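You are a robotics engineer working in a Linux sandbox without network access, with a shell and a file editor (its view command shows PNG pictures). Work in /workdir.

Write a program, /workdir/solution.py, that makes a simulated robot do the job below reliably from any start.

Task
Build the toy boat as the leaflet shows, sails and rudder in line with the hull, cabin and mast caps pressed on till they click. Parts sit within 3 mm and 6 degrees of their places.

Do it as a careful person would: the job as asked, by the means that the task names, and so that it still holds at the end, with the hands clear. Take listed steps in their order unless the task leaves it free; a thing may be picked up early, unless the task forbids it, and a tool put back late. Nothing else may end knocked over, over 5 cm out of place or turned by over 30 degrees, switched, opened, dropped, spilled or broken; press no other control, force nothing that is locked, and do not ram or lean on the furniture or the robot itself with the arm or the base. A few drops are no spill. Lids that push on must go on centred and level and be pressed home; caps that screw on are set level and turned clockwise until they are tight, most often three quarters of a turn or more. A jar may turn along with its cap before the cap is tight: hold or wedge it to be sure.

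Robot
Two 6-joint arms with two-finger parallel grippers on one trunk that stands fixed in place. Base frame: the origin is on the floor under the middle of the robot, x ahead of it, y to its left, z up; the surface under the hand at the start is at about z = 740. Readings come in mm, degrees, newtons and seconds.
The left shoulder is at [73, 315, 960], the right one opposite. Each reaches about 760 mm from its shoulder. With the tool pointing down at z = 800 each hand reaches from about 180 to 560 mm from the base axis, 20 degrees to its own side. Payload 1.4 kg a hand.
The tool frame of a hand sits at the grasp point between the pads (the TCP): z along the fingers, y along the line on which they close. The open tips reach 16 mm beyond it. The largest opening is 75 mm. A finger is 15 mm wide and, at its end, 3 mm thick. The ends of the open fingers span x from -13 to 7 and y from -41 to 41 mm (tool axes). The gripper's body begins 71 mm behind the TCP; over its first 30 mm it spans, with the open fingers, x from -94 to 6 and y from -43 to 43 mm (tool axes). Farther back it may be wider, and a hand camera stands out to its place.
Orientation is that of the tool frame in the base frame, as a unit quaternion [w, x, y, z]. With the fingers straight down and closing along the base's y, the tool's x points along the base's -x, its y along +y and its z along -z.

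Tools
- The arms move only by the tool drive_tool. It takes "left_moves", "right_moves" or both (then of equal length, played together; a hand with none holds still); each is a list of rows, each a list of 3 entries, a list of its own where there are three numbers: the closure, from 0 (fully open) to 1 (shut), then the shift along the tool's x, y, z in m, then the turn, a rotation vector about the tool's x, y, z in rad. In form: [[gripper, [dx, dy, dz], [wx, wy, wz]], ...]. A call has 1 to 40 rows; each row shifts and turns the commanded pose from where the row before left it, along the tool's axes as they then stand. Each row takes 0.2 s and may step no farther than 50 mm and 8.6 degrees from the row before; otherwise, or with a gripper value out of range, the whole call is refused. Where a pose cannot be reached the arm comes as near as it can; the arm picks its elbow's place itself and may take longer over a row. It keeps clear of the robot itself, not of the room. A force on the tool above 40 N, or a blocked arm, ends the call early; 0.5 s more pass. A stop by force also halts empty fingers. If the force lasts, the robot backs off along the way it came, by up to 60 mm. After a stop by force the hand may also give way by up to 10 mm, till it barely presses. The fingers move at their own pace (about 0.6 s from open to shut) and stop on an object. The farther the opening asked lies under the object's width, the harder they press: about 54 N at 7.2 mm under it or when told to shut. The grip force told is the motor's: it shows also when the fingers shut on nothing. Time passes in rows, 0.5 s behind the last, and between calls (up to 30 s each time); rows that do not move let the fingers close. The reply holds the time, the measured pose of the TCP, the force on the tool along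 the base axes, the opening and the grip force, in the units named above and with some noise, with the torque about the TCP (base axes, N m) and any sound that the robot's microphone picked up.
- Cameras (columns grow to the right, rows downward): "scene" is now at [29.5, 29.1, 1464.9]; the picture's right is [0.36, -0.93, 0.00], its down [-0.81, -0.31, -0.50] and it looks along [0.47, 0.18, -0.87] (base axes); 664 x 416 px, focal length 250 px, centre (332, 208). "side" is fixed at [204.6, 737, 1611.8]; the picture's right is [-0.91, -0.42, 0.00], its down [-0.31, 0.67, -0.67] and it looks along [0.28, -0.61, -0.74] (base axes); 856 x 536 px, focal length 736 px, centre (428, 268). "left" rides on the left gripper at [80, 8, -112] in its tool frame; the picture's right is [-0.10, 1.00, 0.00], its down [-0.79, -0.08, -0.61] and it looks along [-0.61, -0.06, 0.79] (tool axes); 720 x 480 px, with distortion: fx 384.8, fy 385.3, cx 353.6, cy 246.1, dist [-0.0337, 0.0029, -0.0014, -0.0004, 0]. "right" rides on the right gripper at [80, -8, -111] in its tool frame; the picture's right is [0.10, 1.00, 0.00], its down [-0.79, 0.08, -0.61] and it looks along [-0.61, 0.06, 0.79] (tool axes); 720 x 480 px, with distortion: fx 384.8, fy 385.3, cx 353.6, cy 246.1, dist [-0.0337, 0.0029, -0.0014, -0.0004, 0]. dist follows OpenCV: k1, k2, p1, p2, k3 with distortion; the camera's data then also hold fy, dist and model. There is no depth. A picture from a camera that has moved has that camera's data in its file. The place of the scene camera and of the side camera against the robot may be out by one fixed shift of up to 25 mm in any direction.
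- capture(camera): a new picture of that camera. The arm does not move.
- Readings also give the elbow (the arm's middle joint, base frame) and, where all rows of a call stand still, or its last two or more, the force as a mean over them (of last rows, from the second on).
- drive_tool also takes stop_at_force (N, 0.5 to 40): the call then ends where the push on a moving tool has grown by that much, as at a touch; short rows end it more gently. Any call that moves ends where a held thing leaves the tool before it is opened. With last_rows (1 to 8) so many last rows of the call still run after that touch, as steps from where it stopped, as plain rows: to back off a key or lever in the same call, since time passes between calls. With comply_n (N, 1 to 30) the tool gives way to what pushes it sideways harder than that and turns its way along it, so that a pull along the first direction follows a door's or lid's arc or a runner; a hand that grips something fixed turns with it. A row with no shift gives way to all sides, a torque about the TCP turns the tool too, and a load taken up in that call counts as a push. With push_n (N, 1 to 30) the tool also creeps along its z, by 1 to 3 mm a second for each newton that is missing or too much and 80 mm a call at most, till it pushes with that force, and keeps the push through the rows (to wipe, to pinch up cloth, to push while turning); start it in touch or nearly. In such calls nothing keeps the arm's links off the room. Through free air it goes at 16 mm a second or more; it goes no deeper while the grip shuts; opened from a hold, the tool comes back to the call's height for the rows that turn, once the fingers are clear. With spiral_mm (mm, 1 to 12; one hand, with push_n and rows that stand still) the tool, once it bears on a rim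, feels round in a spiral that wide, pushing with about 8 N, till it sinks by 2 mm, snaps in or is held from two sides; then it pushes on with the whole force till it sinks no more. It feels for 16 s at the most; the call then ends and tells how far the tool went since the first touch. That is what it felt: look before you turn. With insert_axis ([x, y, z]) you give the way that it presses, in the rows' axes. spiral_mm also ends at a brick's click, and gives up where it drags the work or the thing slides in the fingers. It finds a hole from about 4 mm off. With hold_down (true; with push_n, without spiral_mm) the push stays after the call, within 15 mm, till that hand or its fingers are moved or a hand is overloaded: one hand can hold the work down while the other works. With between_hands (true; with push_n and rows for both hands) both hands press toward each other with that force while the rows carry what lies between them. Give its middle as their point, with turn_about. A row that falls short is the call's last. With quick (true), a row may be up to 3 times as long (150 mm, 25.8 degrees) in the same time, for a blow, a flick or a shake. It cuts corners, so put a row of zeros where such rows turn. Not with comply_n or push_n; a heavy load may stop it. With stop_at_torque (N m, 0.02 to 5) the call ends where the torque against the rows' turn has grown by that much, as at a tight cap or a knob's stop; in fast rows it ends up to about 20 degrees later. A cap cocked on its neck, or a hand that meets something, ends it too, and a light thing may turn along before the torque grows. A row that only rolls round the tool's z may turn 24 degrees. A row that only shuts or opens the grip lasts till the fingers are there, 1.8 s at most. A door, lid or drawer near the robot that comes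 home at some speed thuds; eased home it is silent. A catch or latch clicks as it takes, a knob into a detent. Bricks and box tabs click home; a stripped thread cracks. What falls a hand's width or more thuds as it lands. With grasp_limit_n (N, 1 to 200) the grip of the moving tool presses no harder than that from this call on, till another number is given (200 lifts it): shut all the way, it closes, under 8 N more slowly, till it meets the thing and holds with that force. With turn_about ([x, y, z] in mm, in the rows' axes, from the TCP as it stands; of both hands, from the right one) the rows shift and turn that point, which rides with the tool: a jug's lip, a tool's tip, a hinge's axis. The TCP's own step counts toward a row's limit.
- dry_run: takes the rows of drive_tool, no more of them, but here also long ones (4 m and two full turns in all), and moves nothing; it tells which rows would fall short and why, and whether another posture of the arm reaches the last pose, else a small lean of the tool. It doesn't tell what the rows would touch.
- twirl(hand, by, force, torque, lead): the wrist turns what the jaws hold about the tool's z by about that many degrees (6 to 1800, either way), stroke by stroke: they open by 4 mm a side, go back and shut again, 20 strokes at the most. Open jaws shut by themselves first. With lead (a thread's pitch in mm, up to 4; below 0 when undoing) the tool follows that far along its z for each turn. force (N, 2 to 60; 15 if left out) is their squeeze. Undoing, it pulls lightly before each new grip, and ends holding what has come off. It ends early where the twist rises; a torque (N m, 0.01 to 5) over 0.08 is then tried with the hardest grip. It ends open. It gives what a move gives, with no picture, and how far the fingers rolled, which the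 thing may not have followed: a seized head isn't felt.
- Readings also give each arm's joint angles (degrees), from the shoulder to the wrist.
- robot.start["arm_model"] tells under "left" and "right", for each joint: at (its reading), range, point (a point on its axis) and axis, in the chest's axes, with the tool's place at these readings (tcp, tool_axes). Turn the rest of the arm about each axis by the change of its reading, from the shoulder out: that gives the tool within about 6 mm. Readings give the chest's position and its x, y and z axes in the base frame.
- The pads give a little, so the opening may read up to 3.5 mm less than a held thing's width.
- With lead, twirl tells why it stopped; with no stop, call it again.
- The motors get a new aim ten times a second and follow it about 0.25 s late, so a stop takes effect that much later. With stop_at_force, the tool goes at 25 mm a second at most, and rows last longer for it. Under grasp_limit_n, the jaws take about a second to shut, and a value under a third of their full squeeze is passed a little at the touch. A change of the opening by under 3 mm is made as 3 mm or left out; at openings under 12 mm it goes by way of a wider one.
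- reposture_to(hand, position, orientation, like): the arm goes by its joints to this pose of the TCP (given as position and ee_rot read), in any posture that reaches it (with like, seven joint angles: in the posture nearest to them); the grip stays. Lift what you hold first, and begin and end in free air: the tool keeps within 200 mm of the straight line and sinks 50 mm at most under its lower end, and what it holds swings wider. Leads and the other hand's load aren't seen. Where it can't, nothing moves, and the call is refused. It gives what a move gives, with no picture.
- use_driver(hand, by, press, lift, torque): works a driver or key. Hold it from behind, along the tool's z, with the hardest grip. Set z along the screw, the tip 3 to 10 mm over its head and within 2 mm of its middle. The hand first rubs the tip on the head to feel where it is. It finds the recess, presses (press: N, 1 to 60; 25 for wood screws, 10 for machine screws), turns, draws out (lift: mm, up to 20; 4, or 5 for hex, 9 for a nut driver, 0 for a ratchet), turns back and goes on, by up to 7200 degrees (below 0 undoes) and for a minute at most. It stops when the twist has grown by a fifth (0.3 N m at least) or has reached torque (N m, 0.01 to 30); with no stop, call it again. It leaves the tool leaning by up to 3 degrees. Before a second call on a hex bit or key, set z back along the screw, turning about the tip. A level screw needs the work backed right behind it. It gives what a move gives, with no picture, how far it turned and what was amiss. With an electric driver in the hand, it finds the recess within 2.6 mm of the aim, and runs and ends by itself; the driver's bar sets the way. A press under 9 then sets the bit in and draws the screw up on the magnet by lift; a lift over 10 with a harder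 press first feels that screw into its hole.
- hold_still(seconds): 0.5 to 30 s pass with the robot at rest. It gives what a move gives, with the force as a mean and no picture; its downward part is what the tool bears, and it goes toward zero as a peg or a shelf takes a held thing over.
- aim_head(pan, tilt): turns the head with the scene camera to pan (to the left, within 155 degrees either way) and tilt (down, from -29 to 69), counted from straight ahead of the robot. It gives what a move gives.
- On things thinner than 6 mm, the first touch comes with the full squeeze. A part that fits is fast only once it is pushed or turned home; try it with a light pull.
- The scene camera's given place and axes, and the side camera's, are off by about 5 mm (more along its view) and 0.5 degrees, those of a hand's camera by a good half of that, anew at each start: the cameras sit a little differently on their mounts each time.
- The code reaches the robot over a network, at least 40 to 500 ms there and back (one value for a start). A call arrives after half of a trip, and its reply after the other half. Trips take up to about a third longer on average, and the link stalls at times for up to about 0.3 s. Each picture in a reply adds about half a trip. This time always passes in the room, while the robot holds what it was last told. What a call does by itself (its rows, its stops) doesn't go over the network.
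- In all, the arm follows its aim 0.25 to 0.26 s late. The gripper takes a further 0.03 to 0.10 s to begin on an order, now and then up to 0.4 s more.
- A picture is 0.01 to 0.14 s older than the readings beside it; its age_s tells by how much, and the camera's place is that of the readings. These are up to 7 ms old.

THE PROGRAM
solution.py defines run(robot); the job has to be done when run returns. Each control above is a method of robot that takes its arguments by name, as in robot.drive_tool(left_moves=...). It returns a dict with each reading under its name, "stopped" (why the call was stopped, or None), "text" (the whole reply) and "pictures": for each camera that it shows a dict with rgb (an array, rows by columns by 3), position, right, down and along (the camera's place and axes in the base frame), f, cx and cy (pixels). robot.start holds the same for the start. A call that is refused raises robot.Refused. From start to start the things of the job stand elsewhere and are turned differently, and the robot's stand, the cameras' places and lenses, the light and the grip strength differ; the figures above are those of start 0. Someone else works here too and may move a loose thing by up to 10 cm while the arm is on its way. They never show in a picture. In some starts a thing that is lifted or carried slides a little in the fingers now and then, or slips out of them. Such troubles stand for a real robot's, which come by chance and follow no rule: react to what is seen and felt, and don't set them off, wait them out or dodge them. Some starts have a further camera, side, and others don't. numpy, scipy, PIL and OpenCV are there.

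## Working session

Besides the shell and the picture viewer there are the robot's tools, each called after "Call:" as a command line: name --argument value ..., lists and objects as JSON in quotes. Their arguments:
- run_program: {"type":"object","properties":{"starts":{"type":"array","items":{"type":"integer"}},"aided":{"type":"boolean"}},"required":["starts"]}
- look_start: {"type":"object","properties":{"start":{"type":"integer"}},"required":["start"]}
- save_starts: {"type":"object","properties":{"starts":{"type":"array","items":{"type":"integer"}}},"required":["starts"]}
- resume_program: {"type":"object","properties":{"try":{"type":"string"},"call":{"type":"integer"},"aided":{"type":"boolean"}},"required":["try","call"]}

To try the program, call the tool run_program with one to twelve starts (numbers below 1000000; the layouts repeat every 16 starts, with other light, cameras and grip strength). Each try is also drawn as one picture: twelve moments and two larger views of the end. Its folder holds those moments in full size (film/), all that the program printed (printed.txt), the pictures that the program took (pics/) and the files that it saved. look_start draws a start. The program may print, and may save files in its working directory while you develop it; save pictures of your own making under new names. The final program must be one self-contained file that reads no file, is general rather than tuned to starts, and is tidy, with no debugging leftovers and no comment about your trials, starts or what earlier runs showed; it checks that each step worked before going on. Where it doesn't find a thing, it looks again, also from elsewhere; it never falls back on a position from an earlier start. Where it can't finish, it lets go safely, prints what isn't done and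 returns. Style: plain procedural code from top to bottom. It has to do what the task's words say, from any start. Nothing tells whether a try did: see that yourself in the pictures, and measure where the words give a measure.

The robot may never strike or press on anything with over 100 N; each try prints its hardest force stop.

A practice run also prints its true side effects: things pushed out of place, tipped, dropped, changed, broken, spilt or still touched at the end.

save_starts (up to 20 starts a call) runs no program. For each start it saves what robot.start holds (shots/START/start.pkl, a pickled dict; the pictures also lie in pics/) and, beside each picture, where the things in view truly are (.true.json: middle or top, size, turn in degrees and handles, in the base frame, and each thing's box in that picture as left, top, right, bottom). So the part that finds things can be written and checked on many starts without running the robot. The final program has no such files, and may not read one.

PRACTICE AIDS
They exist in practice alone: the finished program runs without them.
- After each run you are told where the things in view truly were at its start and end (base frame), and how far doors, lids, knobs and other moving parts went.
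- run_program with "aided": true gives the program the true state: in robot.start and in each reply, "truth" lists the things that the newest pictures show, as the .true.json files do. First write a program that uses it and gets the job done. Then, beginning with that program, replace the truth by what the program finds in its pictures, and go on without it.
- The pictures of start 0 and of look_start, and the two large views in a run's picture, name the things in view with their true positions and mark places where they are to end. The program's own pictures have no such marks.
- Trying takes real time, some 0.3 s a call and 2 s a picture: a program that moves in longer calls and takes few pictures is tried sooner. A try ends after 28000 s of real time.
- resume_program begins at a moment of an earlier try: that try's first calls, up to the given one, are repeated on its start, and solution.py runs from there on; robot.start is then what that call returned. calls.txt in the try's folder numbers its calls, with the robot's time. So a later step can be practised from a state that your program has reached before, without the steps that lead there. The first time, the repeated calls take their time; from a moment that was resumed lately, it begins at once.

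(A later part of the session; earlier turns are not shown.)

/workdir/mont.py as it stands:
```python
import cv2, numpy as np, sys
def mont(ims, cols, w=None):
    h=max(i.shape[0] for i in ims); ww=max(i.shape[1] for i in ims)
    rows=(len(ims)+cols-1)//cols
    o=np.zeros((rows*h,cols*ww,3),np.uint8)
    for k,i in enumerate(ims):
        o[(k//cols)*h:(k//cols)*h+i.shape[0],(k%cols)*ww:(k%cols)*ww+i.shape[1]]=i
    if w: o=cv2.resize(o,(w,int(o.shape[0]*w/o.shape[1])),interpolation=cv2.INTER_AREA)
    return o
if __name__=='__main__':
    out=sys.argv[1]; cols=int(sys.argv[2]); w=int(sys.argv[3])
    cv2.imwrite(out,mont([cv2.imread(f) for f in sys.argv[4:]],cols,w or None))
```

```bash
cd /workdir && cat src/e_plan.py src/f_look.py
```

```text
# ---------------------------------------------------------------- moving clear of things

PARKED = np.array([-62, 0, 98, 72, 90, 0.0])
ROOMY = 14.0


def skin(shape, spacing):
    """Points on the surface of a shape, about so far apart."""
    points = []
    for s in shape:
        p = grid(*(np.linspace(a, b, 2 + int((b - a) / spacing)) for a, b in zip(s.v.min(0), s.v.max(0))))
        p = p[np.abs((p @ s.normal.T - s.reach).max(1)) < 0.6 * spacing]
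        for _ in range(3):
            d = p @ s.normal.T - s.reach
            p = p - s.normal[d.argmax(1)] * d.max(1)[:, None]
        points += [s.v[::1 + len(s.v) // 12], p]
    points = np.vstack(points)
    return points[np.unique(np.round(points / (0.7 * spacing)), axis=0, return_index=True)[1]]


FINGER_SKIN = np.vstack([skin(finger_shape(1, False)[:2], 5), skin(finger_shape(1, False)[2:], 13)])
LIMB_SKINS = [(6, skin(PALM, 20), 6), (6, skin(CAMERA, 14), 5), (3, skin(WRIST, 40), 14), (2, skin(FOREARM, 50), 18)]


def gaps(points, padding, bodies):
    """For each set of points, how far it stays from each of the bodies and, last, from the table."""
    flat, pad = points.reshape(-1, 3), np.broadcast_to(padding, points.shape[:-1]).ravel()
    columns = []
    for body in bodies:
        p, gap = apply(inv(world(body)), flat), np.full(len(flat), 99.0)
        corners = np.vstack([s.v for s in body.shape])
        close = np.flatnonzero(((p > corners.min(0) - 55) & (p < corners.max(0) + 55)).all(1))
        for s in body.shape if len(close) else ():
            rough = np.maximum(s.v.min(0) - p[close], p[close] - s.v.max(0)).max(1)
            k = rough < np.minimum(gap[close], 55)
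            exact = np.maximum(rough[k], (p[close[k]] @ s.normal.T - s.reach).max(1))
            gap[close[k]] = np.minimum(gap[close[k]], exact)
        columns.append(gap)
    return (np.stack(columns + [flat[:, 2] - TABLE], 1) - pad[:, None]).reshape(len(points), -1, len(bodies) + 1).min(1)


def arm_gaps(arm, q, opening, bodies, load=None):
    """How far an arm, with the points of a load in its hand, stays from the bodies at each of these postures."""
    poses = chain(arm, q)
    finger = FINGER_SKIN + (0, opening / 2, 0)
    pieces = LIMB_SKINS + [(6, np.vstack([finger, finger * (1, -1, 1)]), 0)] + [(6, load, 0)] * (load is not None)
    return gaps(np.concatenate([apply(poses[:, link], points) for link, points, _ in pieces], 1),
                np.concatenate([np.full(len(points), pad) for _, points, pad in pieces]), bodies)


def other(cell, arm):
    return cell.arms[arm is cell.arms[0]]


def obstacles(cell, arm=None):
    """The room and the things in it; for an arm, also the other arm, but not what it holds."""
    bodies = [cell.room] + [t for t in cell.things if t.known and not (arm and arm.tool in lineage(t))]
    return bodies + (other(cell, arm).hand + other(cell, arm).limbs if arm else [])


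def raised(T, mm):
    return pose(np.multiply.outer(mm, UP)) @ T


def stations(arm, way, pace=1.0):
    """Postures along a way through the given ones, one for each row, starting and ending gently."""
    q = np.vstack([np.linspace(a, b, 8, endpoint=False) for a, b in zip(way[:-1], way[1:])] + [way[-1]])
    tools = chain(arm, q)[:, -1]
    moves = untwist(inv(tools[:-1]) @ tools[1:])
    lengths = np.max([np.linalg.norm(moves[:, :3], axis=1) / 32, np.linalg.norm(moves[:, 3:], axis=1) / 6,
                      np.abs(np.diff(q, axis=0)).max(1) / 7], 0) + 1e-4
    marks, count = np.r_[0, np.cumsum(lengths)], 3 + int(lengths.sum() / pace)
    speed = np.minimum(np.minimum(np.arange(count), np.arange(count)[::-1]) + 1, 3)
    at = np.r_[0, np.cumsum(speed)] / speed.sum() * marks[-1]
    return np.stack([np.interp(at, marks, column) for column in q.T], 1)


def find_way(cell, arm, goal):
    """The shortest of a number of ways from the arm's posture to another that keeps clear of all things."""
    load = apply(arm.held.T, skin(arm.held.shape, 10)) if arm.held else None
    bodies, ends = obstacles(cell, arm), np.array([arm.q, goal])
    end_gaps, tools = arm_gaps(arm, ends, arm.opening, bodies, load), chain(arm, ends)[:, -1]
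    heights = tools[:, 2, 3]
    ways = [ends]
    for level in heights.max() + np.array([0, 35, 80, 130, 190]):
        for back in (0, 12):
            vias = np.clip(joints_for(arm, raised(tools, level - heights)) + np.array([0, -back, back, 0, 0, 0]), LOW, HIGH)
            ways += [np.vstack([arm.q, vias[k], goal]) for k in ([0], [1], [0, 1])]
    chance = np.random.default_rng(0)
    for _ in range(60):
        vias = np.clip(ends + chance.normal((0, -15, 0, 5, 0, 0), (15, 12, 18, 20, 15, 20), (2, 6)), LOW, HIGH)
        ways.append(np.vstack([arm.q, vias, goal]))
    for way in sorted(ways, key=lambda w: len(stations(arm, w))):
        q = stations(arm, way, 0.4)
        travelled = np.linalg.norm(chain(arm, q)[:, None, -1, :3, 3] - tools[:, :3, 3], axis=-1)
        needed = np.minimum((end_gaps - 1.5 + 0.15 * travelled[..., None]).min(1), ROOMY)
        if (arm_gaps(arm, q, arm.opening, bodies, load) >= needed).all():
            return way
    return None


def follow(cell, arm, q, **options):
    """Drive an arm through postures."""
    reply = drive(cell, {arm: rows_through(arm, chain(arm, q, False)[:, -1])}, **options)
    if arm.held and arm.opening < arm.way.width - 4.5:
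        thing, arm.held = arm.held, None
        thing.parent, thing.T, thing.known = None, world(thing), False
        raise Trouble(f"the {thing.name} slipped from the fingers")
    return reply


def travel(cell, arm, goal):
    """Take an arm to a posture, round whatever is in the way."""
    for _ in range(3):
        if np.abs(goal - arm.q).max() < 2.5:
            return
        way = find_way(cell, arm, goal)
        if way is None:
            break
        reply = follow(cell, arm, stations(arm, way))
        note("travel", arm, goal, way, reply)
    if np.abs(goal - arm.q).max() > 8:
        raise Trouble(f"the {arm.name} arm has no free way")


def slide(cell, arm, goal, pace=20.0, **options):
    """Move the tool straight toward a pose. Returns the robot's reply."""
    now = world(arm.tool)
    move = untwist(inv(now) @ goal)
    count = 1 + int(max(np.linalg.norm(move[:3]) / pace, np.linalg.norm(move[3:]) / 4))
    return follow(cell, arm, joints_for(arm, now @ twist(np.linspace(0, move, count + 1))), **options)


def reach(cell, arm, goal, within=2.5, tries=3):
    """Move the tool straight to a pose and make up for what it falls short."""
    for _ in range(tries):
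        if apart(world(arm.tool), goal) > within:
            slide(cell, arm, goal)


def set_opening(cell, arm, opening, **options):
    arm.closure = float(np.clip(1 - opening / WIDE, 0, 1))
    return drive(cell, {arm: still(arm, 1)}, **options)


def vantages(cell, arm, spot, distances=(260, 320, 390), lowest=0.0, heading=None, across=None, pitch=35):
    """Postures, the best first, from which an arm's camera sees a spot: on a heading, or across another."""
    options = grid(range(-180, 180, 15), range(-10, 66, 15), distances)
    T = aimed(np.zeros(3), options[:, 0], options[:, 1])
    T[:, :3, 3] = spot - apply(T, arm.mount[None, :3, 3])[:, 0] - options[:, 2:] * (T[:, :3, :3] @ (-0.4, 0, 0.917))
    q = joints_for(arm, T)
    cost = ((options[:, 1] - pitch) / 35) ** 2 + options[:, 2] / 200 + 2 / np.maximum(leeway(q), 1)
    if heading is not None:
        cost += (wrap(options[:, 0] - heading) / 40) ** 2
    if across is not None:
        cost += 4 * np.cos(np.radians(options[:, 0] - across)) ** 2
    order = [i for i in np.argsort(cost) if leeway(q[i]) > 0 and T[i, 2, 3] > lowest][:120]
    bodies = obstacles(cell, arm)
    for i in order:
        if arm_gaps(arm, q[i:i + 1], WIDE, bodies).min() > 28:
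            eye = frame(T[i] @ arm.mount)
            p = apply(inv(eye.T), spot + grid([-7, 7], [-7, 7], [-4, 12]))
            if (cast(Bag(eye=eye), bodies, p[:, :2] / p[:, 2:])[0] > p[:, 2] - 35).mean() > 0.8:
                yield q[i]


def go_look(cell, arm, spot, **wishes):
    """Take an arm to where its camera sees a spot. Returns whether there is such a place."""
    for q, _ in zip(vantages(cell, arm, spot, **wishes), range(4)):
        if find_way(cell, arm, q) is not None:
            arm.closure *= bool(arm.held)
            travel(cell, arm, q)
            return True
    return False
# ---------------------------------------------------------------- looking

TABLE_AREA = np.array([[225.0, -680.0], [715.0, 700.0]])


def make_view(picture, eye, camera):
    """A picture with its camera's data, its colours scaled so that the table is a plain grey of 1."""
    view = Bag(rgb=picture["rgb"].astype(np.float32), fx=picture["f"], fy=picture.get("fy", picture["f"]),
               cx=picture["cx"], cy=picture["cy"], dist=np.array(picture.get("dist", [0] * 5), float), eye=eye, maps={})
    pixels = project(view, grid(range(260, 720, 15), range(-560, 600, 15), [TABLE]))
    colours = sample(view.rgb, pixels)[inside(view, pixels)]
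    grey = colours[(colours.min(1) > 0.75 * colours.max(1)) & (colours.min(1) > 65)]
    if len(grey) > 30:
        camera.balance = np.median(grey, 0)
    view.rgb /= camera.balance
    return view


def snap(cell, arm):
    picture = cell.robot.capture(camera=arm.name)["pictures"][arm.name]
    set_reading(arm, arm.skew @ camera_pose(picture) @ inv(arm.mount))
    return make_view(picture, arm.eye, arm)


def snap_scene(cell):
    picture = cell.robot.capture(camera="scene")["pictures"]["scene"]
    cell.head.eye.T = camera_pose(picture)
    return make_view(picture, loosen(cell.head.eye, 3, 0.4), cell.head)


def family(cell, thing):
    """A thing and all that sits on it."""
    return [t for t in cell.things if thing in lineage(t)]


def in_sight(cell, view):
    """All that may show in a picture."""
    bodies = [t for t in cell.things if t.known]
    for arm in cell.arms:
        bodies += arm.hand + arm.limbs * (view.eye is not arm.eye)
    return bodies


def reaches_for(view, bodies):
    """How far to search for edges, round by round, given how well the bodies' places are known."""
    pixels = max(np.linalg.norm(doubt(body, view.eye) * np.r_[1, 1, 1, np.full(3, size_of(body) / 70)]) * view.fx
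                 / np.linalg.norm(world(body)[:3, 3] - world(view.eye)[:3, 3]) for body in bodies)
    return [reach for reach in (20, 14, 10) if reach < 2.2 * pixels] + [6, 4, 2]


def size_of(body):
    return max(np.linalg.norm(s.v[:, :2], axis=1).max() for s in body.shape)


def on_table(thing, T, mm, degrees):
    """Note that a thing stands about here on the table."""
    thing.parent, thing.T, thing.known = None, T, True
    upright = np.abs(T[2, :3]) > 0.9
    loosen(thing, np.where(upright, 0.2, mm), np.where(upright, degrees, 0.1))


def sweep(cell, view, thing, area, rest):
    """Poses within an area of the table at which a thing, resting in this way, matches the colours."""
    bodies, was = family(cell, thing), (thing.parent, thing.T)
    thing.parent, thing.T = None, rest
    corners = np.vstack([apply(world(b), s.v) for b in bodies for s in b.shape])
    level, radius = TABLE + min(0.7 * corners[:, 2].max(), 40), np.linalg.norm(corners, axis=1).max()
    step = np.clip(radius / 14, 2.0, 6.0)
    pad = int(1.5 * radius / step) + 4
    xs, ys = (np.arange(area[0, i] - pad * step, area[1, i] + pad * step, step) for i in (0, 1))
    cells = grid(xs, ys, [level])
    pixels, p = project(view, cells), apply(inv(world(view.eye)), cells)
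    rays, seen = p[:, :2] / np.maximum(p[:, 2:], 1), inside(view, pixels) & (p[:, 2] > 20)
    hidden = cast(view, [b for b in in_sight(cell, view) if b not in bodies and b.name != "limb"], rays[seen])[0]
    seen[seen] = hidden > p[seen, 2] - 12
    paints = {PAINT[s.paint] for b in bodies for s in b.shape} - {PAINT["dark"]}
    maps = {k: (sample(likeness(view, k), pixels) * seen).reshape(len(xs), -1) for k in paints}
    rays, seen, found = rays.reshape(len(xs), -1, 2), seen.reshape(len(xs), -1), []
    tiles = [np.array_split(np.arange(pad, len(a) - pad), 1 + int((len(a) - 2 * pad) * step / 260)) for a in (xs, ys)]
    turn = 360 if thing.period == 0 and rest[2, 2] > 0.9 else 10 if radius > 60 else 15
    for rows, columns in ((r, c) for r in tiles[0] for c in tiles[1]):
        window = np.s_[rows[0] - pad:rows[-1] + pad + 1, columns[0] - pad:columns[-1] + pad + 1]
        if not any(m[window].max() > 0.4 for m in maps.values()):
            continue
        i, j = rows[len(rows) // 2], columns[len(columns) // 2]
        for yaw in range(0, thing.period if thing.period and rest[2, 2] > 0.9 else 360, turn):
            thing.T = placed(xs[i], ys[j], TABLE, yaw) @ rest
            paint = cast(view, bodies, rays[i - pad:i + pad + 1, j - pad:j + pad + 1].reshape(-1, 2))[1].reshape(2 * pad + 1, -1)
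            score = 0
            for k in paints:
                mask = (paint == k).astype(np.uint8)
                ring = cv2.dilate(mask, np.ones((7, 7), np.uint8)) * (paint == 0)
                if mask.any():
                    kernel = (mask - ring * min(mask.sum() / max(ring.sum(), 1), 2.0)) / (paint > 0).sum()
                    score = score + cv2.matchTemplate(maps[k][window], kernel.astype(np.float32), cv2.TM_CCORR)
            if np.ndim(score):
                peaks = (score == cv2.dilate(score, np.ones((7, 7), np.uint8))) & (score > 0.15)
                found += [(score[a, b], placed(xs[rows[a]], ys[columns[b]], TABLE, yaw) @ rest) for a, b in np.argwhere(peaks)]
    thing.parent, thing.T = was
    best = []
    for score, T in sorted(found, key=lambda entry: -entry[0]):
        if len(best) < 4 and score > 0.6 * (best[0][0] if best else 0) and all(apart(T, other) > 50 for _, other in best):
            best.append((score, T))
    return best


def seek(cell, view, thing, area=TABLE_AREA, rests=(pose(),)):
    """Search a picture for a thing on the table. Returns whether it was found."""
    bodies, memory, best = family(cell, thing), remember(), None
    for body in bodies:
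        body.known = True
    shown = in_sight(cell, view)
    for score, T in [entry for rest in rests for entry in sweep(cell, view, thing, area, rest)]:
        on_table(thing, T, 5, 8)
        lines = fit([(view, bodies, shown)], (10, 6, 4, 2) if size_of(thing) > 60 else (5, 3, 2))
        good, share = support(lines, bodies)
        note("seek", thing, score, good, share, view, lines)
        alone = all(np.linalg.norm(world(t)[:3, 3] - thing.T[:3, 3]) > 15 for t in cell.things if t.known and t not in bodies)
        if alone and good >= 12 and share > 0.72 and (best is None or share + score > best[0]):
            best = share + score, remember()
        recall(memory)
    if best:
        recall(best[1])
    for body in bodies:
        body.known = best is not None
    return best is not None


def match(cell, views, things):
    """Fit these things, with all that sits on them, in all the pictures at once."""
    bodies = [body for thing in things for body in family(cell, thing) if body.known]
    lines = fit([(view, bodies, in_sight(cell, view)) for view in views],
                max((reaches_for(view, bodies) for view in views), key=len))
    note("look", views, lines, bodies)
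    return lines


def belied(lines, thing):
    """Whether the pictures show that a thing is not where it is thought to be."""
    good, share = support(lines, [thing])
    expected = sum(o.weight.sum() for o in lines if o.body is thing)
    return expected >= 12 and share < (0.5 if thing.parent else 0.66)


def regain(cell, views, thing):
    """Find how a thing has slid and swung between the fingers."""
    moves = thing.pivot @ twist(grid(span(15, 3), [0], span(24, 3), [0], span(60, 4), [0])) @ inv(thing.pivot)
    score = 0
    for view in views:
        T = inv(world(view.eye)) @ world(thing)
        score = score + rate(view, [thing], in_sight(cell, view), T @ moves @ inv(T), 2.0)
    tool_axes = thing.T @ thing.pivot
    thing.T = thing.T @ moves[score.argmax()]
    loosen(thing, (3, 0.5, 3), (1.5, 4, 1.5), inv(thing.T) @ tool_axes)


def look(cell, arms, things):
    """Look at things on the table or in a hand with these arms' cameras, and find anew those that have moved."""
    views = [snap(cell, arm) for arm in arms]
    memory = remember()
    lines = match(cell, views, things)
    amiss = [thing for thing in things if belied(lines, thing)]
    if not amiss:
        return lines
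    recall(memory)
    for thing in amiss:
        was = thing.T
        if thing.parent:
            regain(cell, views, thing)
        elif not any(seek(cell, view, thing, was[:2, 3] + [[-130], [130]]) for view in views):
            raise Trouble(f"the {thing.name} is not where it was")
        elif np.linalg.norm((thing.T - was)[:3, 3]) > 12 or thing.period and apart(thing.T, was) > 20:
            raise Trouble(f"the {thing.name} has been moved")
    return match(cell, views, things)


def sight_landmarks(cell, arm, marks):
    """Learn the camera's mount from the open fingers, and the arm's errors from known things. Returns the view."""
    view = snap(cell, arm)
    shown = in_sight(cell, view)
    lines = fit([(view, arm.fingers, shown)], (20, 14, 10, 6, 4, 2) if doubt(arm.eye, arm.tool).max() > 1 else (4, 2))
    note("look", [view], lines, arm.fingers)
    memory = remember()
    for degrees in (min(12.0, 1 + 3 * doubt(arm.eye)[3:].max()), 12.0):
        turn_roughly(view, marks, shown, degrees)
        lines = fit([(view, marks, shown)], (20, 14, 10, 6, 4, 2))
        note("look", [view], lines, marks)
        good, share = support(lines, marks)
        if good > 80 and share > 0.6:
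            return view
        recall(memory)
    return None


def survey(cell):
    """Find all things of the job, and learn by them how far the arms' readings are out."""
    left, right = cell.arms
    for arm in cell.arms:
        arm.closure = 0.0
        travel(cell, arm, PARKED)
    for pan, tilt in ((10, 56), (28, 52), (-15, 58), (5, 46)):
        cell.robot.aim_head(pan=pan, tilt=tilt)
        view = snap_scene(cell)
        if all([thing.known or seek(cell, view, thing) for thing in (cell.block, cell.hull)]):
            break
    else:
        raise Trouble("the hull or the rigging block is not to be seen")
    marks = [cell.hull] + family(cell, cell.block)
    loose = [cell.cabin, cell.ring, cell.ballast] + cell.caps
    for arm, spots in ((left, [cell.block, cell.hull, cell.hull]), (right, [cell.hull] * 3)):
        for thing, swing, pitch in zip(spots, (0, 45, -45), (20, 5, 25)):
            spot = world(thing)[:3, 3] + 40 * UP
            go_look(cell, arm, spot, distances=(330, 400, 470, 560), lowest=985, heading=bearing(arm, spot) + swing, pitch=pitch)
            view = sight_landmarks(cell, arm, marks)
            for part in loose if view else ():
                if not part.known:
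                    seek(cell, view, part)
        travel(cell, arm, PARKED)
    for part in loose:
        if not part.known:
            search(cell, part)


def bearing(arm, spot):
    return np.degrees(np.arctan2(*(spot - arm.stand[:3, 3])[1::-1]))


def search(cell, thing):
    """Look for a thing where it was last, then over the whole table."""
    spots = [(560, -330), (340, -330), (600, -50), (360, -20), (600, 200), (340, 200), (520, 500)]
    for spot in [thing.T[:2, 3]] * bool(thing.T[2, 3]) + sorted(spots, key=lambda p: np.linalg.norm(p - thing.T[:2, 3])):
        spot = np.r_[spot, TABLE + 30]
        for arm in sorted(cell.arms, key=lambda a: np.linalg.norm(spot - a.stand[:3, 3])):
            travel(cell, other(cell, arm), PARKED)
            if go_look(cell, arm, spot, distances=(330, 400, 470, 560), lowest=985, heading=bearing(arm, spot), pitch=0):
                if seek(cell, snap(cell, arm), thing, rests=thing.rests):
                    return
    raise Trouble(f"the {thing.name} is not to be seen")
```

```bash
cd /workdir && cat src/g_hand.py src/h_job.py
```

```text
# ---------------------------------------------------------------- picking and placing

NIP = pose((0, 0, -12))
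AROUND = np.arange(-180, 180, 15)
HOVER = 24.0


def hold(nip, width, headings=(0,), swings=AROUND, spare=9.0, cost=0.0):
    """A way to hold a thing: the fingertips close on the point nip, on one of the headings in the thing's axes.

    The hand may come turned by one of the swings; closing, it turns the thing along.
    """
    return Bag(nip=np.array(nip, float), width=width, headings=headings, swings=np.array(swings), spare=spare, cost=cost)


def spun(angles):
    return pose(R=rot(np.multiply.outer(angles, UP)))


def strain(arm, tools, lift, opening, bodies):
    """How awkward it is to take the tool straight down to each of these poses; infinite where it can't be done."""
    q = joints_for(arm, raised(tools.reshape(-1, 1, 4, 4), np.array([0, 0.4, 1]) * lift))
    room = leeway(q).min(1)
    cost = np.where(room > 0, 6 / (np.abs(room) + 3), np.inf)
    able = np.flatnonzero(room > 0)
    for k in np.array_split(able, 1 + len(able) // 60) if len(able) and bodies else ():
        gap = arm_gaps(arm, q[k].reshape(-1, 6), opening, bodies).reshape(len(k), 3, -1).min(1)
        cost[k] += np.where(gap.min(1) > 0.8, (15 / (gap[:, :-1] ** 2 + 1)).sum(1), np.inf)
    return cost.reshape(tools.shape[:-2])


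def takes(cell, arm, thing, way):
    """The grips of a way to hold a thing; for each, the best pose to pick it with and what that costs."""
    if any(a.held for a in cell.arms):
        grip = inv(thing.T)[None]
        return grip, world(thing) @ grip, np.array([0 if arm.held is thing and arm.way is way else np.inf])
    options = grid(way.headings, (-10, 0, 10, 20, 28, 36, 42, 47, 52, 60))
    grips = aimed(way.nip, options[:, 0], options[:, 1]) @ NIP
    tools = world(thing) @ pose(way.nip * UP) @ spun(way.swings) @ pose(-way.nip * UP) @ grips[:, None]
    cost = strain(arm, tools, thing.lift, min(way.width + 2 * way.spare, WIDE), obstacles(cell))
    cost = cost + (way.swings / 35) ** 2 * bool(thing.period) + way.cost + ((options[:, 1:] - 20) / 30) ** 2
    best = cost.argmin(1), np.arange(len(cost))
    return grips, tools[best[::-1]], cost[best[::-1]]


def plan_move(cell, thing, seats, costs, lift):
    """The best arm and grip to take a thing to one of the seats, each with its cost; None if there is none."""
    best, bodies = None, [b for b in obstacles(cell) if b not in family(cell, thing)]
    for arm, way in ((a, w) for a in cell.arms for w in thing.holds):
        grips, tools, taking = takes(cell, arm, thing, way)
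        able = np.flatnonzero(np.isfinite(taking))
        if len(able):
            total = taking[able, None] + costs + strain(arm, seats @ grips[able, None], lift, way.width + 12, bodies)
            i, j = np.unravel_index(total.argmin(), total.shape)
            if total[i, j] < (best.cost if best else np.inf):
                best = Bag(arm=arm, way=way, grip=grips[able[i]], tool=inv(world(thing)) @ tools[able[i]],
                           seat=seats[j], cost=total[i, j])
    return best


def plan_step(cell, step):
    """The best way to take a step's part to its seat, turned as little as may be."""
    turns, period = np.array(step.turns, float), step.part.period
    costs = (wrap(turns, period) / 25) ** 2 if period else 0 * turns
    return plan_move(cell, step.part, world(step.seat) @ spun(turns), costs, step.mouth + HOVER)


def root_of(thing):
    return lineage(thing)[-1]


def grasp(cell, thing, plan):
    """Bring the fingers round a thing, by sight, and close them."""
    arm, way, base = plan.arm, plan.way, root_of(thing)
    travel(cell, other(cell, arm), PARKED)
    arm.closure = 1 - min(way.width + 2 * way.spare, WIDE) / WIDE
    travel(cell, arm, joints_for(arm, raised(world(thing) @ plan.tool, thing.lift)))
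    for mm in (4, 1):
        stir(base, (mm, mm, 0), (0, 0, mm / 2))
        look(cell, [arm], [base])
        reach(cell, arm, raised(world(thing) @ plan.tool, 22))
    slide(cell, arm, raised(world(thing) @ plan.tool, 7))
    slide(cell, arm, world(thing) @ plan.tool, pace=4, stop_at_force=10)
    note("at grip", thing.name, untwist(inv(world(thing) @ plan.tool) @ world(arm.tool)))
    if apart(world(arm.tool), world(thing) @ plan.tool) > 7:
        raise Trouble(f"the fingers are blocked at the {thing.name}")
    set_opening(cell, arm, 0, grasp_limit_n=thing.squeeze)
    note("gripped", arm.opening, way.width)
    if not way.width - 4 < arm.opening < way.width + 2.5:
        set_opening(cell, arm, way.width + 2 * way.spare)
        raise Trouble(f"the fingers missed the {thing.name}")
    nip = apply(inv(world(arm.tool)) @ world(thing), way.nip) * (1, 0, 1)
    thing.parent, thing.T = arm.tool, inv(plan.grip)
    thing.T[:3, 3] += nip - apply(thing.T, way.nip)
    loosen(thing, (1.5, 0.7, 1.5), (1.5, 2, 3), inv(thing.T) @ inv(NIP))
    arm.held, arm.way = thing, way


def look_at_load(cell, arms, things=(), mm=3.0):
    """Look at what the first of the arms holds, which may have slid in its fingers, and at these further things."""
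    thing = arms[0].held
    stir(thing, mm * np.array([1, 0.1, 1]), mm * np.array([0.2, 1.4, 0.2]))
    look(cell, arms, [thing, *things])
    note("in hand", apply(NIP @ thing.T, arms[0].way.nip), np.degrees(np.arctan2(*-thing.T[[0, 2], 2]))) if mm > 1 else 0


def pick(cell, thing, plan):
    """Take a thing and lift it clear, unless the hand holds it already."""
    arm = plan.arm
    if not arm.held:
        grasp(cell, thing, plan)
        top = raised(world(arm.tool), thing.lift)
        slide(cell, arm, top, pace=8)
        reach(cell, arm, top, 5)
    look_at_load(cell, [arm])


def let_go(cell, arm, parent, clear):
    """Open the fingers and draw the hand straight up. The thing that it held now sits on the parent."""
    thing, arm.held = arm.held, None
    thing.parent, thing.T = parent, (inv(world(parent)) if parent else pose()) @ world(thing)
    set_opening(cell, arm, arm.way.width + 12)
    reach(cell, arm, raised(world(arm.tool), clear), 5)


def shift(cell, thing, plan):
    """Take a thing to another place on the table."""
    if plan is None:
        raise Trouble(f"the {thing.name} is out of reach")
    arm = plan.arm
    pick(cell, thing, plan)
    travel(cell, arm, np.clip(joints_for(arm, raised(plan.seat, thing.lift) @ inv(thing.T)), LOW, HIGH))
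    look_at_load(cell, [arm])
    reach(cell, arm, raised(plan.seat, 10) @ inv(thing.T))
    slide(cell, arm, raised(plan.seat, -5) @ inv(thing.T), pace=4, stop_at_force=9)
    note("down", world(thing)[:3, 3], tilt_of(world(thing)))
    let_go(cell, arm, None, 45)
    on_table(thing, placed(*thing.T[:2, 3], TABLE, yaw_of(thing.T)), 3, 3)
    look(cell, [arm], [thing])


def misfit(thing, seat):
    """How far a thing's leading end lies beside the axis of its seat, how high the thing is over it, and its turn."""
    T = inv(world(seat)) @ world(thing)
    return Bag(aside=apply(T, (0, 0, -thing.lead))[:2], height=T[2, 3], tilt=tilt_of(T),
               turn=wrap(yaw_of(T), thing.period) if thing.period else 0.0)


def over(thing, seat, height):
    """The pose of the tool at which the thing in its fingers is so high over a seat."""
    return raised(world(seat), height) @ inv(thing.T)


def entrance(step, seat):
    """A seat, shifted under the tip of its mast if it has one, for a mast leans a little in its socket."""
    tip = apply(inv(world(seat)) @ world(step.mast), (0, 0, 150)) if step.mast else np.zeros(3)
    return frame(pose(tip * (1, 1, 0)), seat)


def swoop(cell, arm, seat, start, end, pace):
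    """Come down over a seat with a run-up, so that the joints' friction acts alike each time. Stops at a touch."""
    q = joints_for(arm, over(arm.held, seat, np.linspace(start, end, 2 + int((start - end) / pace))))
    follow(cell, arm, np.linspace(joints_for(arm, world(arm.tool)), q[0], 4))
    return follow(cell, arm, q, stop_at_force=7)["stopped"]


def lower(cell, arms, seat, step):
    """Take the part in the first arm's hand down into its seat by sight, trying again where it bears on the rim."""
    arm, thing, base = arms[0], step.part, root_of(seat)
    stuck, misses = False, 0
    for _ in range(24):
        mouth = entrance(step, seat)
        off = misfit(thing, mouth)
        note("off", off.aside, off.height - step.mouth, off.tilt, off.turn, bool(stuck), doubt(thing, step.mast or seat)[:3])
        if off.height < (step.mouth - 2.5 if step.click else 2.5):
            return
        if off.height < step.mouth - 2.5:
            stuck = swoop(cell, arm, seat, off.height + 6 * bool(stuck), max(off.height - 45, -2), 3.5)
        else:
            misses += bool(stuck)
            near = np.linalg.norm(off.aside) < 1.5 and off.height < step.mouth + 7
            ready = near and off.tilt < 1.3 and abs(off.turn) < 1.3
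            search_step = 0.15 * min(misses, 5) * (misses > 2) * np.array([np.cos(2.4 * misses), np.sin(2.4 * misses)])
            mouth.T[:2, 3] += 0.3 * off.aside * near + search_step
            stuck = swoop(cell, arm, mouth, step.mouth + 13, step.mouth + (-5.5 if ready else 3), 2.0)
        if step.mast:
            stir(step.mast, 0.1, (0.5, 0.5, 0))
        stir(base, (0.4, 0.4, 0), (0, 0, 0.2))
        look_at_load(cell, arms, [base], 1.0 if stuck else 0.3)
    raise Trouble(f"the {thing.name} does not go in")


def press_home(cell, arm, seat):
    """Press what a hand holds onto its seat, harder each time, till it clicks. Returns whether it did."""
    way, clicked = (world(arm.tool)[:3, :3].T @ -UP).tolist(), False
    for force in (10, 17, 24, 30):
        reply = drive(cell, {arm: still(arm, 6)}, push_n=force, insert_axis=way)
        note("pressed", force, misfit(arm.held, seat).height, arm.force)
        if cell.clicked:
            break
    slide(cell, arm, raised(world(arm.tool), np.clip(arm.force[2] / 4, 0, 9)))


def insert(cell, step, plan):
    """Take a part to its seat and put it in."""
    arm, helper, thing, base = plan.arm, other(cell, plan.arm), step.part, root_of(step.seat)
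    note("plan", thing.name, plan.arm.name, plan.cost, rotvec(plan.grip @ pose(R=DOWN)), yaw_of(plan.seat), plan.way.width)
    pick(cell, thing, plan)
    plan = plan_step(cell, step) or plan
    seat = frame(inv(world(base)) @ plan.seat, base)
    travel(cell, arm, np.clip(joints_for(arm, over(thing, seat, step.mouth + HOVER)), LOW, HIGH))
    mouth = apply(world(seat), (0, 0, step.mouth - thing.lead + 8))
    arms = [arm] + [helper] * go_look(cell, helper, mouth, across=yaw_of(world(arm.tool) @ pose(R=DOWN)))
    stir(base, (3, 3, 0), (0, 0, 1.5))
    look_at_load(cell, arms, [base])
    cell.clicked = False
    lower(cell, arms, seat, step)
    if step.click and not cell.clicked:
        press_home(cell, arm, seat)
    let_go(cell, arm, base, step.clear)
    thing.T = seat.T @ entrance(step, seat).T if step.click else seat.T
    loosen(thing, (1 + bool(step.mast), 1 + bool(step.mast), 1.5), (1.2, 1.2, 5 * bool(thing.period)))
    lines = look(cell, arms, [base])
    off = misfit(thing, step.seat)
    note("result", thing.name, off.aside, off.height, off.tilt, off.turn, support(lines, [thing]), cell.clicked)
# ---------------------------------------------------------------- the job


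def make_cell(robot):
    """The robot and the things of the job, none of them found yet."""
    cell = Bag(robot=robot, arms=[make_arm(robot, "left", 1), make_arm(robot, "right", -1)], things=[], clicked=False)
    cell.room = frame(pose(), None, ROOM, "room")
    cell.head = Bag(balance=130.0, eye=loosen(frame(pose(), loosen(frame(pose()), 12, 0)), 3, 0.4))

    def thing(name, shape, period, holds, parent=None, T=pose(), lift=50, lead=0, squeeze=200):
        t = loosen(frame(T, parent, shape, name), (0.5, 0.5, 0.3), (0.7, 0.7, 4 * bool(period)))
        t.known, t.period, t.holds, t.lift, t.lead, t.squeeze = False, period, holds, lift, lead, squeeze
        t.rests = [pose()]
        cell.things.append(t)
        return t

    cell.hull = thing("hull", HULL, 360, [hold((AFT_X, 0, 53), 20, AROUND, [0])], squeeze=200)
    cell.block = thing("rigging block", BLOCK, 360, [])
    cell.ballast = thing("ballast", BALLAST, 0, [hold((0, 0, 27.5), 23.6)], squeeze=200)
    cell.cabin = thing("cabin", CABIN, 180, [hold((0, 0, 11), 43, (0, 180), (-12, 0, 12), 14),
                                             hold((0, 0, 11), 51.4, (90, 270), (-12, 0, 12), 12, 0.5)], squeeze=200)
    cell.ring = thing("life ring", RING, 0, [hold((0, 0, 8.8), 41.6)])
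    cell.caps = [thing("mast cap", CAP, 0, [hold((0, 0, 11), 18)], squeeze=200) for _ in range(2)]
    cell.masts = [thing("mast", MAST, 0, [hold((0, 0, 105), 9.7)], cell.block, placed(x, -47.5, 12)) for x in (15, -45)]
    cell.sails = [thing(paint + " sail", sail_shape(paint), 360, [hold((0, 0, 94), 16.2, np.add.outer((0, 180), span(28, 14)).ravel(), [0], 7)],
                        cell.block, twist((19.7, y, BLOCK_TOP, 0, -1.3, 0)), 55) for paint, y in (("red", 52.6), ("white", 2.7))]
    cell.rudder = thing("rudder", RUDDER, 360, [hold((-5, 0, 9.5), 11.2, (0, 180), span(12, 12), 10),
                                                hold((-5, 0, 9.5), 11.2, (0, 180), (-36, -24, 24, 36), 24)],
                        cell.block, placed(64.3, 52.6, BLOCK_TOP, 180), lead=20)
    return cell


def leaflet(cell):
    """The steps: each part with its seat on the hull, and the height over the seat at which it enters."""

    def step(part, x, z, mouth, turns=AROUND, mast=None, click=False, clear=50):
        return Bag(part=part, seat=frame(placed(x, 0, z), cell.hull), mouth=mouth, turns=turns, mast=mast, click=click, clear=clear)

    rigs = list(zip((FORE_X, AFT_X), cell.masts, cell.sails, cell.caps))
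    steps = [step(cell.ballast, WELL_X, DECK - 18, 18), step(cell.cabin, WELL_X, DECK, 5.5, (0, 180), click=True),
             step(cell.rudder, RUDDER_X, DECK, 20, span(24, 12)), step(cell.ring, BOLLARD_X, DECK, 18)]
    steps += [step(mast, x, DECK, 26, clear=65) for x, mast, _, _ in rigs]
    steps += [step(sail, x, SOCKET_TOP, 115, span(90, 15), mast) for x, mast, sail, _ in rigs]
    return steps + [step(cap, x, DECK + 140.4, 9.6, mast=mast, click=True) for x, mast, _, cap in rigs]


def berths(cell):
    """Poses on the table where both arms can work on the hull, the best first, each with the parts in its way."""
    left, right = cell.arms
    options = np.vstack([np.r_[cell.hull.T[:2, 3], yaw_of(cell.hull.T)],
                         grid(range(310, 500, 20), range(-80, 200, 20), range(-180, 180, 15))])
    T = pose(np.c_[options[:, :2], np.full(len(options), TABLE)], rot(options[:, 2:] * UP))
    points = apply(T, [(x, 0, 0) for x in (FORE_X, AFT_X, BOLLARD_X)])
    to_left, to_right = (np.linalg.norm(points - arm.stand[:3, 3] * (1, 1, 0) - TABLE * UP, axis=-1) for arm in cell.arms)
    cost = ((np.maximum(to_left[:, :2] - 400, 0) / 45) ** 2 + (np.maximum(330 - to_left[:, :2], 0) / 40) ** 2).sum(1)
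    cost += ((np.maximum(to_right - 470, 0) / 80) ** 2).sum(1)
    cost += (wrap(options[:, 2] + 70) / 60) ** 2 + np.r_[0, 1.5 + (wrap(options[1:, 2] - options[0, 2]) / 130) ** 2]
    rim = apply(T, np.vstack([HULL[0].v[:16], grid(range(-180, 130, 20), (-35, 0, 35), [DECK])]) - (0, 0, 30))
    loose = [t for t in cell.things if t.parent is None and t not in (cell.hull, cell.block)]
    gap = gaps(rim, 0, [cell.block] + loose)
    cost += np.where((rim[..., 0].min(1) > 225) & (gap[:, 0] > 45), 0, np.inf) + (gap[:, 0] < 54)
    cost += (2.5 * (gap[:, 1:-1] < 30) + 0.7 * (gap[:, 1:-1] < 54)).sum(1)
    order = np.argsort(cost)[:400]
    rudder = np.full(len(order), 30.0)
    for arm, way in ((a, w) for a in cell.arms for w in cell.rudder.holds):
        grips, _, taking = takes(cell, arm, cell.rudder, way)
        for grip, price in zip(grips[np.isfinite(taking)], taking[np.isfinite(taking)]):
            rudder = np.minimum(rudder, price + strain(arm, T[order] @ placed(RUDDER_X, 0, DECK) @ grip, 45, 0, None))
    return [Bag(T=T[i], stay=i == 0, cost=c, in_way=[t for t, g in zip(loose, gap[i, 1:]) if g < 30])
            for c, i in sorted(zip(cost[order] + rudder, order))]


def free_spots(cell, thing, keep_off):
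    """Upright poses on the table, clear of all things and of these further bodies, with a cost for each."""
    options = grid(range(290, 520, 35), range(-520, 520, 35), AROUND[::3] if thing.period else [0])
    T = pose(np.c_[options[:, :2], np.full(len(options), TABLE)], rot(options[:, 2:] * UP))
    bodies = [b for b in obstacles(cell) if b is not thing] + keep_off
    gap = gaps(apply(T, grid([-25, 25], [-25, 25], [15])), 0, bodies)[:, :-1].min(1)
    cost = np.min([np.abs(np.linalg.norm(T[:, :2, 3] - arm.stand[:2, 3], axis=1) - 380) for arm in cell.arms], 0) / 60
    cost += np.linalg.norm(T[:, :2, 3] - world(thing)[:2, 3], axis=1) / 150
    order = [i for i in np.argsort(cost) if gap[i] > 50][:24]
    T, cost = T[order], cost[order]
    if thing.period:
        return T, cost
    return (T[:6, None] @ pose(R=rot(np.multiply.outer(AROUND[::2], UP)))).reshape(-1, 4, 4), np.repeat(cost[:6], 12)


def moor(cell):
    """Bring the hull to where both arms can work on it."""
    berth = berths(cell)[0]
    note("berth", berth.T[:2, 3], yaw_of(berth.T), berth.cost, berth.stay, [t.name for t in berth.in_way])
    if berth.stay:
        return
    for part in berth.in_way:
        shift(cell, part, plan_move(cell, part, *free_spots(cell, part, [frame(berth.T, None, HULL)]), part.lift))
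    shift(cell, cell.hull, plan_move(cell, cell.hull, berth.T[None], 0, cell.hull.lift))
```

```bash
cd /workdir && cat src/x_log.py src/x_run.py dev.py t_plan.py show.py; ls shots runs; cat shots/4/pics/*scene.true.json | head -c 3500
```

```text
import pickle, time, os, sys
np.set_printoptions(precision=1,suppress=True,linewidth=200)
LOG=open('log.txt','w'); T0=time.time(); COUNT=[0,0]; CELL=[None]
def P(*a): print(f'[{COUNT[1]} {time.time()-T0:.0f}]',*a,file=LOG,flush=True)
def draw(v,lines,s=1):
    im=np.ascontiguousarray(np.clip(v.rgb[:,:,::-1]*125,0,255).astype(np.uint8))
    im=cv2.resize(im,None,fx=2,fy=2,interpolation=cv2.INTER_CUBIC)
    for o in lines:
        if o.view is not v: continue
        for k,q in enumerate(project(v,apply(world(o.body),o.point))):
            good=abs(o.miss[k])<1.2 and o.sure[k]>.12
            cv2.circle(im,tuple(np.round(((q+.5)*2-.5)*16).astype(int)),20,(0,255,0) if good else (255,0,255),-1,cv2.LINE_AA,4)
    return im[::-1,::-1] if v.rgb.shape[1]==720 else im
def note(kind,*a):
    if kind=='look':
        views,lines,bodies=a; COUNT[0]+=1; txt=[]
        for i,v in enumerate(views):
            cv2.imwrite(f'v{COUNT[0]:03d}_{i}.jpg',draw(v,lines))
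            mine=[o for o in lines if o.view is v]
            txt.append(' '.join('%s %d/%.2f'%(b.name.replace(' ','_'),*support(mine,[b])) for b in bodies if any(o.body is b for o in mine)))
        P(f'look v{COUNT[0]:03d}',' || '.join(txt))
    elif kind=='seek':
        t,score,good,share,v,lines=a
        if share>.5: P('seek',t.name,'%.2f %d %.2f'%(score,good,share),t.T[:3,3],round(yaw_of(t.T)))
    elif kind=='travel':
        arm,goal,way,reply=a
        if reply['stopped'] or np.abs(goal-arm.q).max()>2.5: P('travel',arm.name,len(way),goal,arm.q-goal,reply['stopped'])
    else: P(kind,*[np.round(x,1) if isinstance(x,(float,np.floating)) else x for x in a])
class Spy:
    def __init__(s,robot): s.robot=robot; s.start=robot.start; s.Refused=robot.Refused; s.truth={}
    def __getattr__(s,name):
        f=getattr(s.robot,name)
        def call(**k):
            r=f(**k); COUNT[1]+=1
            for t in r.get('truth',[]): s.truth[t['name']]=t
            extra=[l for l in r.get('text','').split('\n') if not l.startswith(('left_','right_','left joints','right joints','chest','head','time_s','stops so far')) and l.strip()]
            if extra and name!='capture': P('  says',' / '.join(extra)[:330])
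            return r
        return call
def save_state(cell,tag):
    robot=cell.robot; cell.robot=None
    pickle.dump((plain(cell),),open(f'state_{COUNT[1]:04d}_{tag}.pkl','wb')); cell.robot=robot; P('== state',tag)
def plain(cell):
    seen={}; out=[]
    def enc(x):
        if isinstance(x,Bag):
            if id(x) not in seen:
                seen[id(x)]=len(out); d={}; out.append(d); d.update({k:enc(v) for k,v in x.__dict__.items()})
            return ('@bag',seen[id(x)])
        if isinstance(x,list): return [enc(v) for v in x]
        if isinstance(x,tuple): return tuple(enc(v) for v in x)
        return x
    return enc([cell,BELIEF]),out,COUNT[1]
def load_state(path,robot):
    root,out,n=pickle.load(open(path,'rb'))[0]; bags=[Bag() for _ in out]
    def dec(x):
        if isinstance(x,tuple) and len(x)==2 and isinstance(x[0],str) and x[0]=='@bag': return bags[x[1]]
        if isinstance(x,list): return [dec(v) for v in x]
        if isinstance(x,tuple): return tuple(dec(v) for v in x)
        return x
    for b,d in zip(bags,out): b.__dict__.update({k:dec(v) for k,v in d.items()})
    cell,belief=dec(root); BELIEF.__dict__.update(belief.__dict__); cell.robot=robot; COUNT[1]=n
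    return cell
def report(cell):
    for t in cell.things: T=world(t); P('  ',t.name,t.known,T[:3,3],round(yaw_of(T),1),round(tilt_of(T),1),doubt(t))
    for a in cell.arms: P('  ',a.name,untwist(inv(a.stand)@a.base.T),np.array([rotvec(f.T)@x for f,x in zip(a.slacks,a.axes)]),untwist(inv(a.mount)@a.eye.T),doubt(a.tool,cell.hull))
def run(robot):
    robot=Spy(robot)
    cell=load_state(RESUME,robot) if RESUME else make_cell(robot)
    CELL[0]=cell
    if not RESUME:
        cell.steps=leaflet(cell); cell.stage=0
    try:
        if cell.stage==0: survey(cell); cell.stage=1; save_state(cell,'survey')
        if cell.stage==1: moor(cell); cell.stage=2; save_state(cell,'moor')
        while cell.stage-2<min(len(cell.steps),UPTO):
            st=leaflet(cell)[cell.stage-2]; insert(cell,st,plan_step(cell,st)); cell.stage+=1; save_state(cell,st.part.name.split()[-1])
    finally: report(cell)
import sys,pickle,glob,json,time
for f in sorted(glob.glob('/workdir/src/[a-h]_*.py')): exec(compile(open(f).read(),f,'exec'))
from mont import mont
np.set_printoptions(precision=2,suppress=True,linewidth=170)
def draw(v,lines,s=2,box=None,flip=False):
    im=cv2.resize(np.clip(v.rgb[:,:,::-1]*125,0,255).astype(np.uint8),None,fx=s,fy=s,interpolation=cv2.INTER_CUBIC); allp=[]
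    for o in lines:
        if o.view is not v: continue
        px=project(v,apply(world(o.body),o.point)); allp.append(px)
        for k,q in enumerate(px):
            good=hasattr(o,'miss') and abs(o.miss[k])<1.2 and o.sure[k]>.12
            cv2.circle(im,tuple(np.round(((q+.5)*s-.5)*16).astype(int)),16,(0,255,0) if good else (255,0,255),-1,cv2.LINE_AA,4)
    if box is None and allp:
        a=np.vstack(allp); box=np.r_[np.maximum(a.min(0)-15,0),a.max(0)+15].astype(int)
    if box is not None: im=im[int(box[1]*s):int(box[3]*s),int(box[0]*s):int(box[2]*s)]
    return im[::-1,::-1].copy() if flip else im
def tile(ims,cols,w,h):
    o=[]
    for i in ims:
        k=min(w/i.shape[1],h/i.shape[0]); o.append(cv2.resize(i,None,fx=k,fy=k,interpolation=cv2.INTER_AREA if k<1 else cv2.INTER_LINEAR))
    return mont(o,cols)
NAMES={'boat hull':'hull','rigging block':'rigging block','ballast weight':'ballast','life ring':'life ring','boat cabin':'cabin','mast cap':'mast cap'}
def things(s):
    seen={}
    for f in glob.glob(f'/workdir/shots/{s}/pics/*.true.json'):
        for t in json.load(open(f))['things']: seen[(t['name'],tuple(t['centre']))]=t
    return list(seen.values())
def fresh(): BELIEF.frames=[]; BELIEF.cover=np.zeros((0,0))
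def shot(s):
    fresh(); d=pickle.load(open(f'/workdir/shots/{s}/start.pkl','rb'))
    return make_cell(Bag(start=d,capture=lambda camera:d))
def true_cell(s):
    cell=shot(s); todo=list(cell.things)
    for t in things(s):
        m=[x for x in todo if x.name==NAMES.get(t['name'])]
        if m: on_table(m[0],placed(*t['centre'][:2],740,t['yaw']),1,1); todo.remove(m[0])
    for t in cell.things: t.known=True
    return cell
def note(*a): pass
def state(path):
    g={}; src=open('/workdir/src/x_log.py').read(); exec(src[src.index('def load_state'):src.index('def report')].replace('COUNT[1]=n',''),globals()); return load_state(path,None)
def handview(cell,arm,im):
    return Bag(rgb=np.zeros((480,720,3)),fx=384.8,fy=385.3,cx=353.6,cy=246.1,dist=np.array([-0.0337,0.0029,-0.0014,-0.0004,0]),eye=arm.eye)
def wire(im,v,body,col=(0,255,255),shape=None):
    for s in shape or body.shape:
        px=project(v,apply(world(body),s.v)); px=np.array([1439,959])-((px+.5)*2-.5)
        for a,b in s.edges[:,:2]: cv2.line(im,tuple(px[a].astype(int)),tuple(px[b].astype(int)),col,1,cv2.LINE_AA)
from dev import *
def desc(p):
    if p is None: return 'NONE'
    z=p.grip[:3,2]; return f"{p.arm.name[0].upper()}{np.degrees(np.arccos(-z[2])):.0f}/{p.cost:.1f}"
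def simulate(cell):
    t0=time.time(); out=[]
    for a in cell.arms: set_reading(a,chain(a,PARKED,False)[-1])
    b=berths(cell)[0]; out.append(f"{b.T[:2,3].round()} {yaw_of(b.T):.0f} c{b.cost:.1f} {'stay' if b.stay else ''}")
    if not b.stay:
        for t in b.in_way:
            p=plan_move(cell,t,*free_spots(cell,t,[frame(b.T,None,HULL)]),t.lift); out.append('away '+t.name+' '+desc(p))
            if p: t.T=p.seat
        p=plan_move(cell,cell.hull,b.T[None],0,50); out.append('hull '+desc(p))
        if p:
            a=p.arm; h=cell.hull; set_reading(a,raised(h.T@p.tool,50)); h.parent,h.T,a.held,a.opening=a.tool,inv(p.grip),h,20
            w=find_way(cell,a,joints_for(a,raised(b.T,50)@p.grip)); out.append('NOWAY' if w is None else f"way{len(w)} z{(chain(a,stations(a,w))[:,-1]@h.T)[:,2,3].max()-740:.0f}")
            h.parent,a.held=None,None; set_reading(a,chain(a,PARKED,False)[-1])
        cell.hull.T=b.T
    for st in leaflet(cell):
        p=plan_step(cell,st); out.append(st.part.name.split()[-1][:4]+' '+desc(p)+(f"t{yaw_of(inv(world(st.seat))@p.seat):.0f}" if p and st.part.period==360 else ''))
        st.part.parent,st.part.T=st.seat.parent,st.seat.T
    return f'{time.time()-t0:.0f}s '+' | '.join(out)
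if __name__=='__main__':
    for s in map(int,sys.argv[1:]): print(s,simulate(true_cell(s)),flush=True)
import sys,cv2,numpy as np
# show.py run cols name[:x0,y0,x1,y1] ...
from mont import mont
import glob
d=sorted(glob.glob('/workdir/runs/'+sys.argv[1]+'*'))[-1]; cols=int(sys.argv[2]); ims=[]
W=1560//cols
for a in sys.argv[3:]:
    n,*b=a.split(':'); im=cv2.imread(f'{d}/{n}.jpg') if n[0]=='v' else cv2.imread(glob.glob(f'{d}/{n}*')[0])
    if b: x0,y0,x1,y1=map(int,b[0].split(',')); im=im[y0:y1,x0:x1]
    k=min(W/im.shape[1],W*.75/im.shape[0]); im=cv2.resize(im,None,fx=k,fy=k,interpolation=cv2.INTER_AREA if k<1 else cv2.INTER_CUBIC)
    cv2.putText(im,n,(5,18),0,.6,(0,255,255),2); ims.append(im)
cv2.imwrite('/workdir/view/a.png',mont(ims,cols))
runs:
002_start1
004_start1
005_start0
006_start0
006_start8
007_start1
007_start7
008_start13
009_start13
010_start13
011_start13
012_start13
013_start13
014_start13
015_start13
016_start13

shots:
0
1
10
11
12
13
14
15
16
17
18
19
2
20
21
22
23
24
25
26
27
28
29
3
30
31
33
4
49
5
6
65
7
8
81
9
{"time_s": 0.0, "things": [{"name": "boat hull", "centre": [579.0, -14.0, 773.0], "size": [300.0, 92.0, 66.0], "yaw": 7.0, "tilt": 0, "foot_top_z": [740.0, 806.0], "box": [313, 144, 353, 236]}, {"name": "ballast weight", "centre": [334.0, -126.0, 756.0], "size": [24.0, 24.0, 33.0], "yaw": -1.0, "tilt": 0, "foot_top_z": [740.0, 773.0], "box": [375, 260, 386, 274]}, {"name": "life ring", "centre": [568.0, -459.0, 747.0], "size": [41.0, 41.0, 15.0], "yaw": 172.0, "tilt": 0, "foot_top_z": [740.0, 755.0]}, {"name": "rudder", "centre": [606.0, 127.0, 769.0], "size": [76.0, 12.0, 50.0], "yaw": 106.0, "tilt": 2, "foot_top_z": [743.0, 796.0], "box": [267, 170, 295, 184]}, {"name": "mast", "centre": [478.0, 212.0, 827.0], "size": [10.0, 10.0, 150.0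], "yaw": -74.0, "tilt": 0, "foot_top_z": [752.0, 902.0], "box": [230, 187, 247, 219]}, {"name": "white sail", "centre": [532.0, 204.0, 831.0], "size": [99.0, 16.0, 108.0], "yaw": -74.0, "tilt": 1, "foot_top_z": [776.0, 886.0], "box": [232, 167, 269, 205]}, {"name": "mast", "centre": [494.0, 154.0, 827.0], "size": [10.0, 10.0, 150.0], "yaw": -74.0, "tilt": 0, "foot_top_z": [752.0, 902.0], "box": [257, 181, 270, 212]}, {"name": "red sail", "centre": [580.0, 218.0, 831.0], "size": [99.0, 16.0, 108.0], "yaw": -74.0, "tilt": 1, "foot_top_z": [776.0, 886.0], "box": [229, 153, 265, 190]}, {"name": "boat cabin", "centre": [552.0, -189.0, 751.0], "size": [52.0, 44.0, 22.0], "yaw": 0.0, "tilt": 0, "foot_top_z": [740.0, 762.0], "box": [384, 185, 403, 204]}, {"name": "mast cap", "centre": [445.0, -159.0, 750.0], "size": [18.0, 18.0, 20.0], "yaw": -64.0, "tilt": 0, "foot_top_z": [740.0, 760.0], "box": [383, 224, 391, 232]}, {"name": "mast cap", "centre": [537.0, -360.0, 750.0], "size": [18.0, 18.0, 20.0], "yaw": -171.0, "tilt": 0, "foot_top_z": [740.0, 760.0]}, {"name": "rigging block", "centre": [536.0, 182.0, 777.0], "size": [156.0, 145.0, 74.0], "yaw": -74.0, "tilt": 0, "foot_top_z": [740.0, 814.0], "box": [226, 171, 295, 235]}]}
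```

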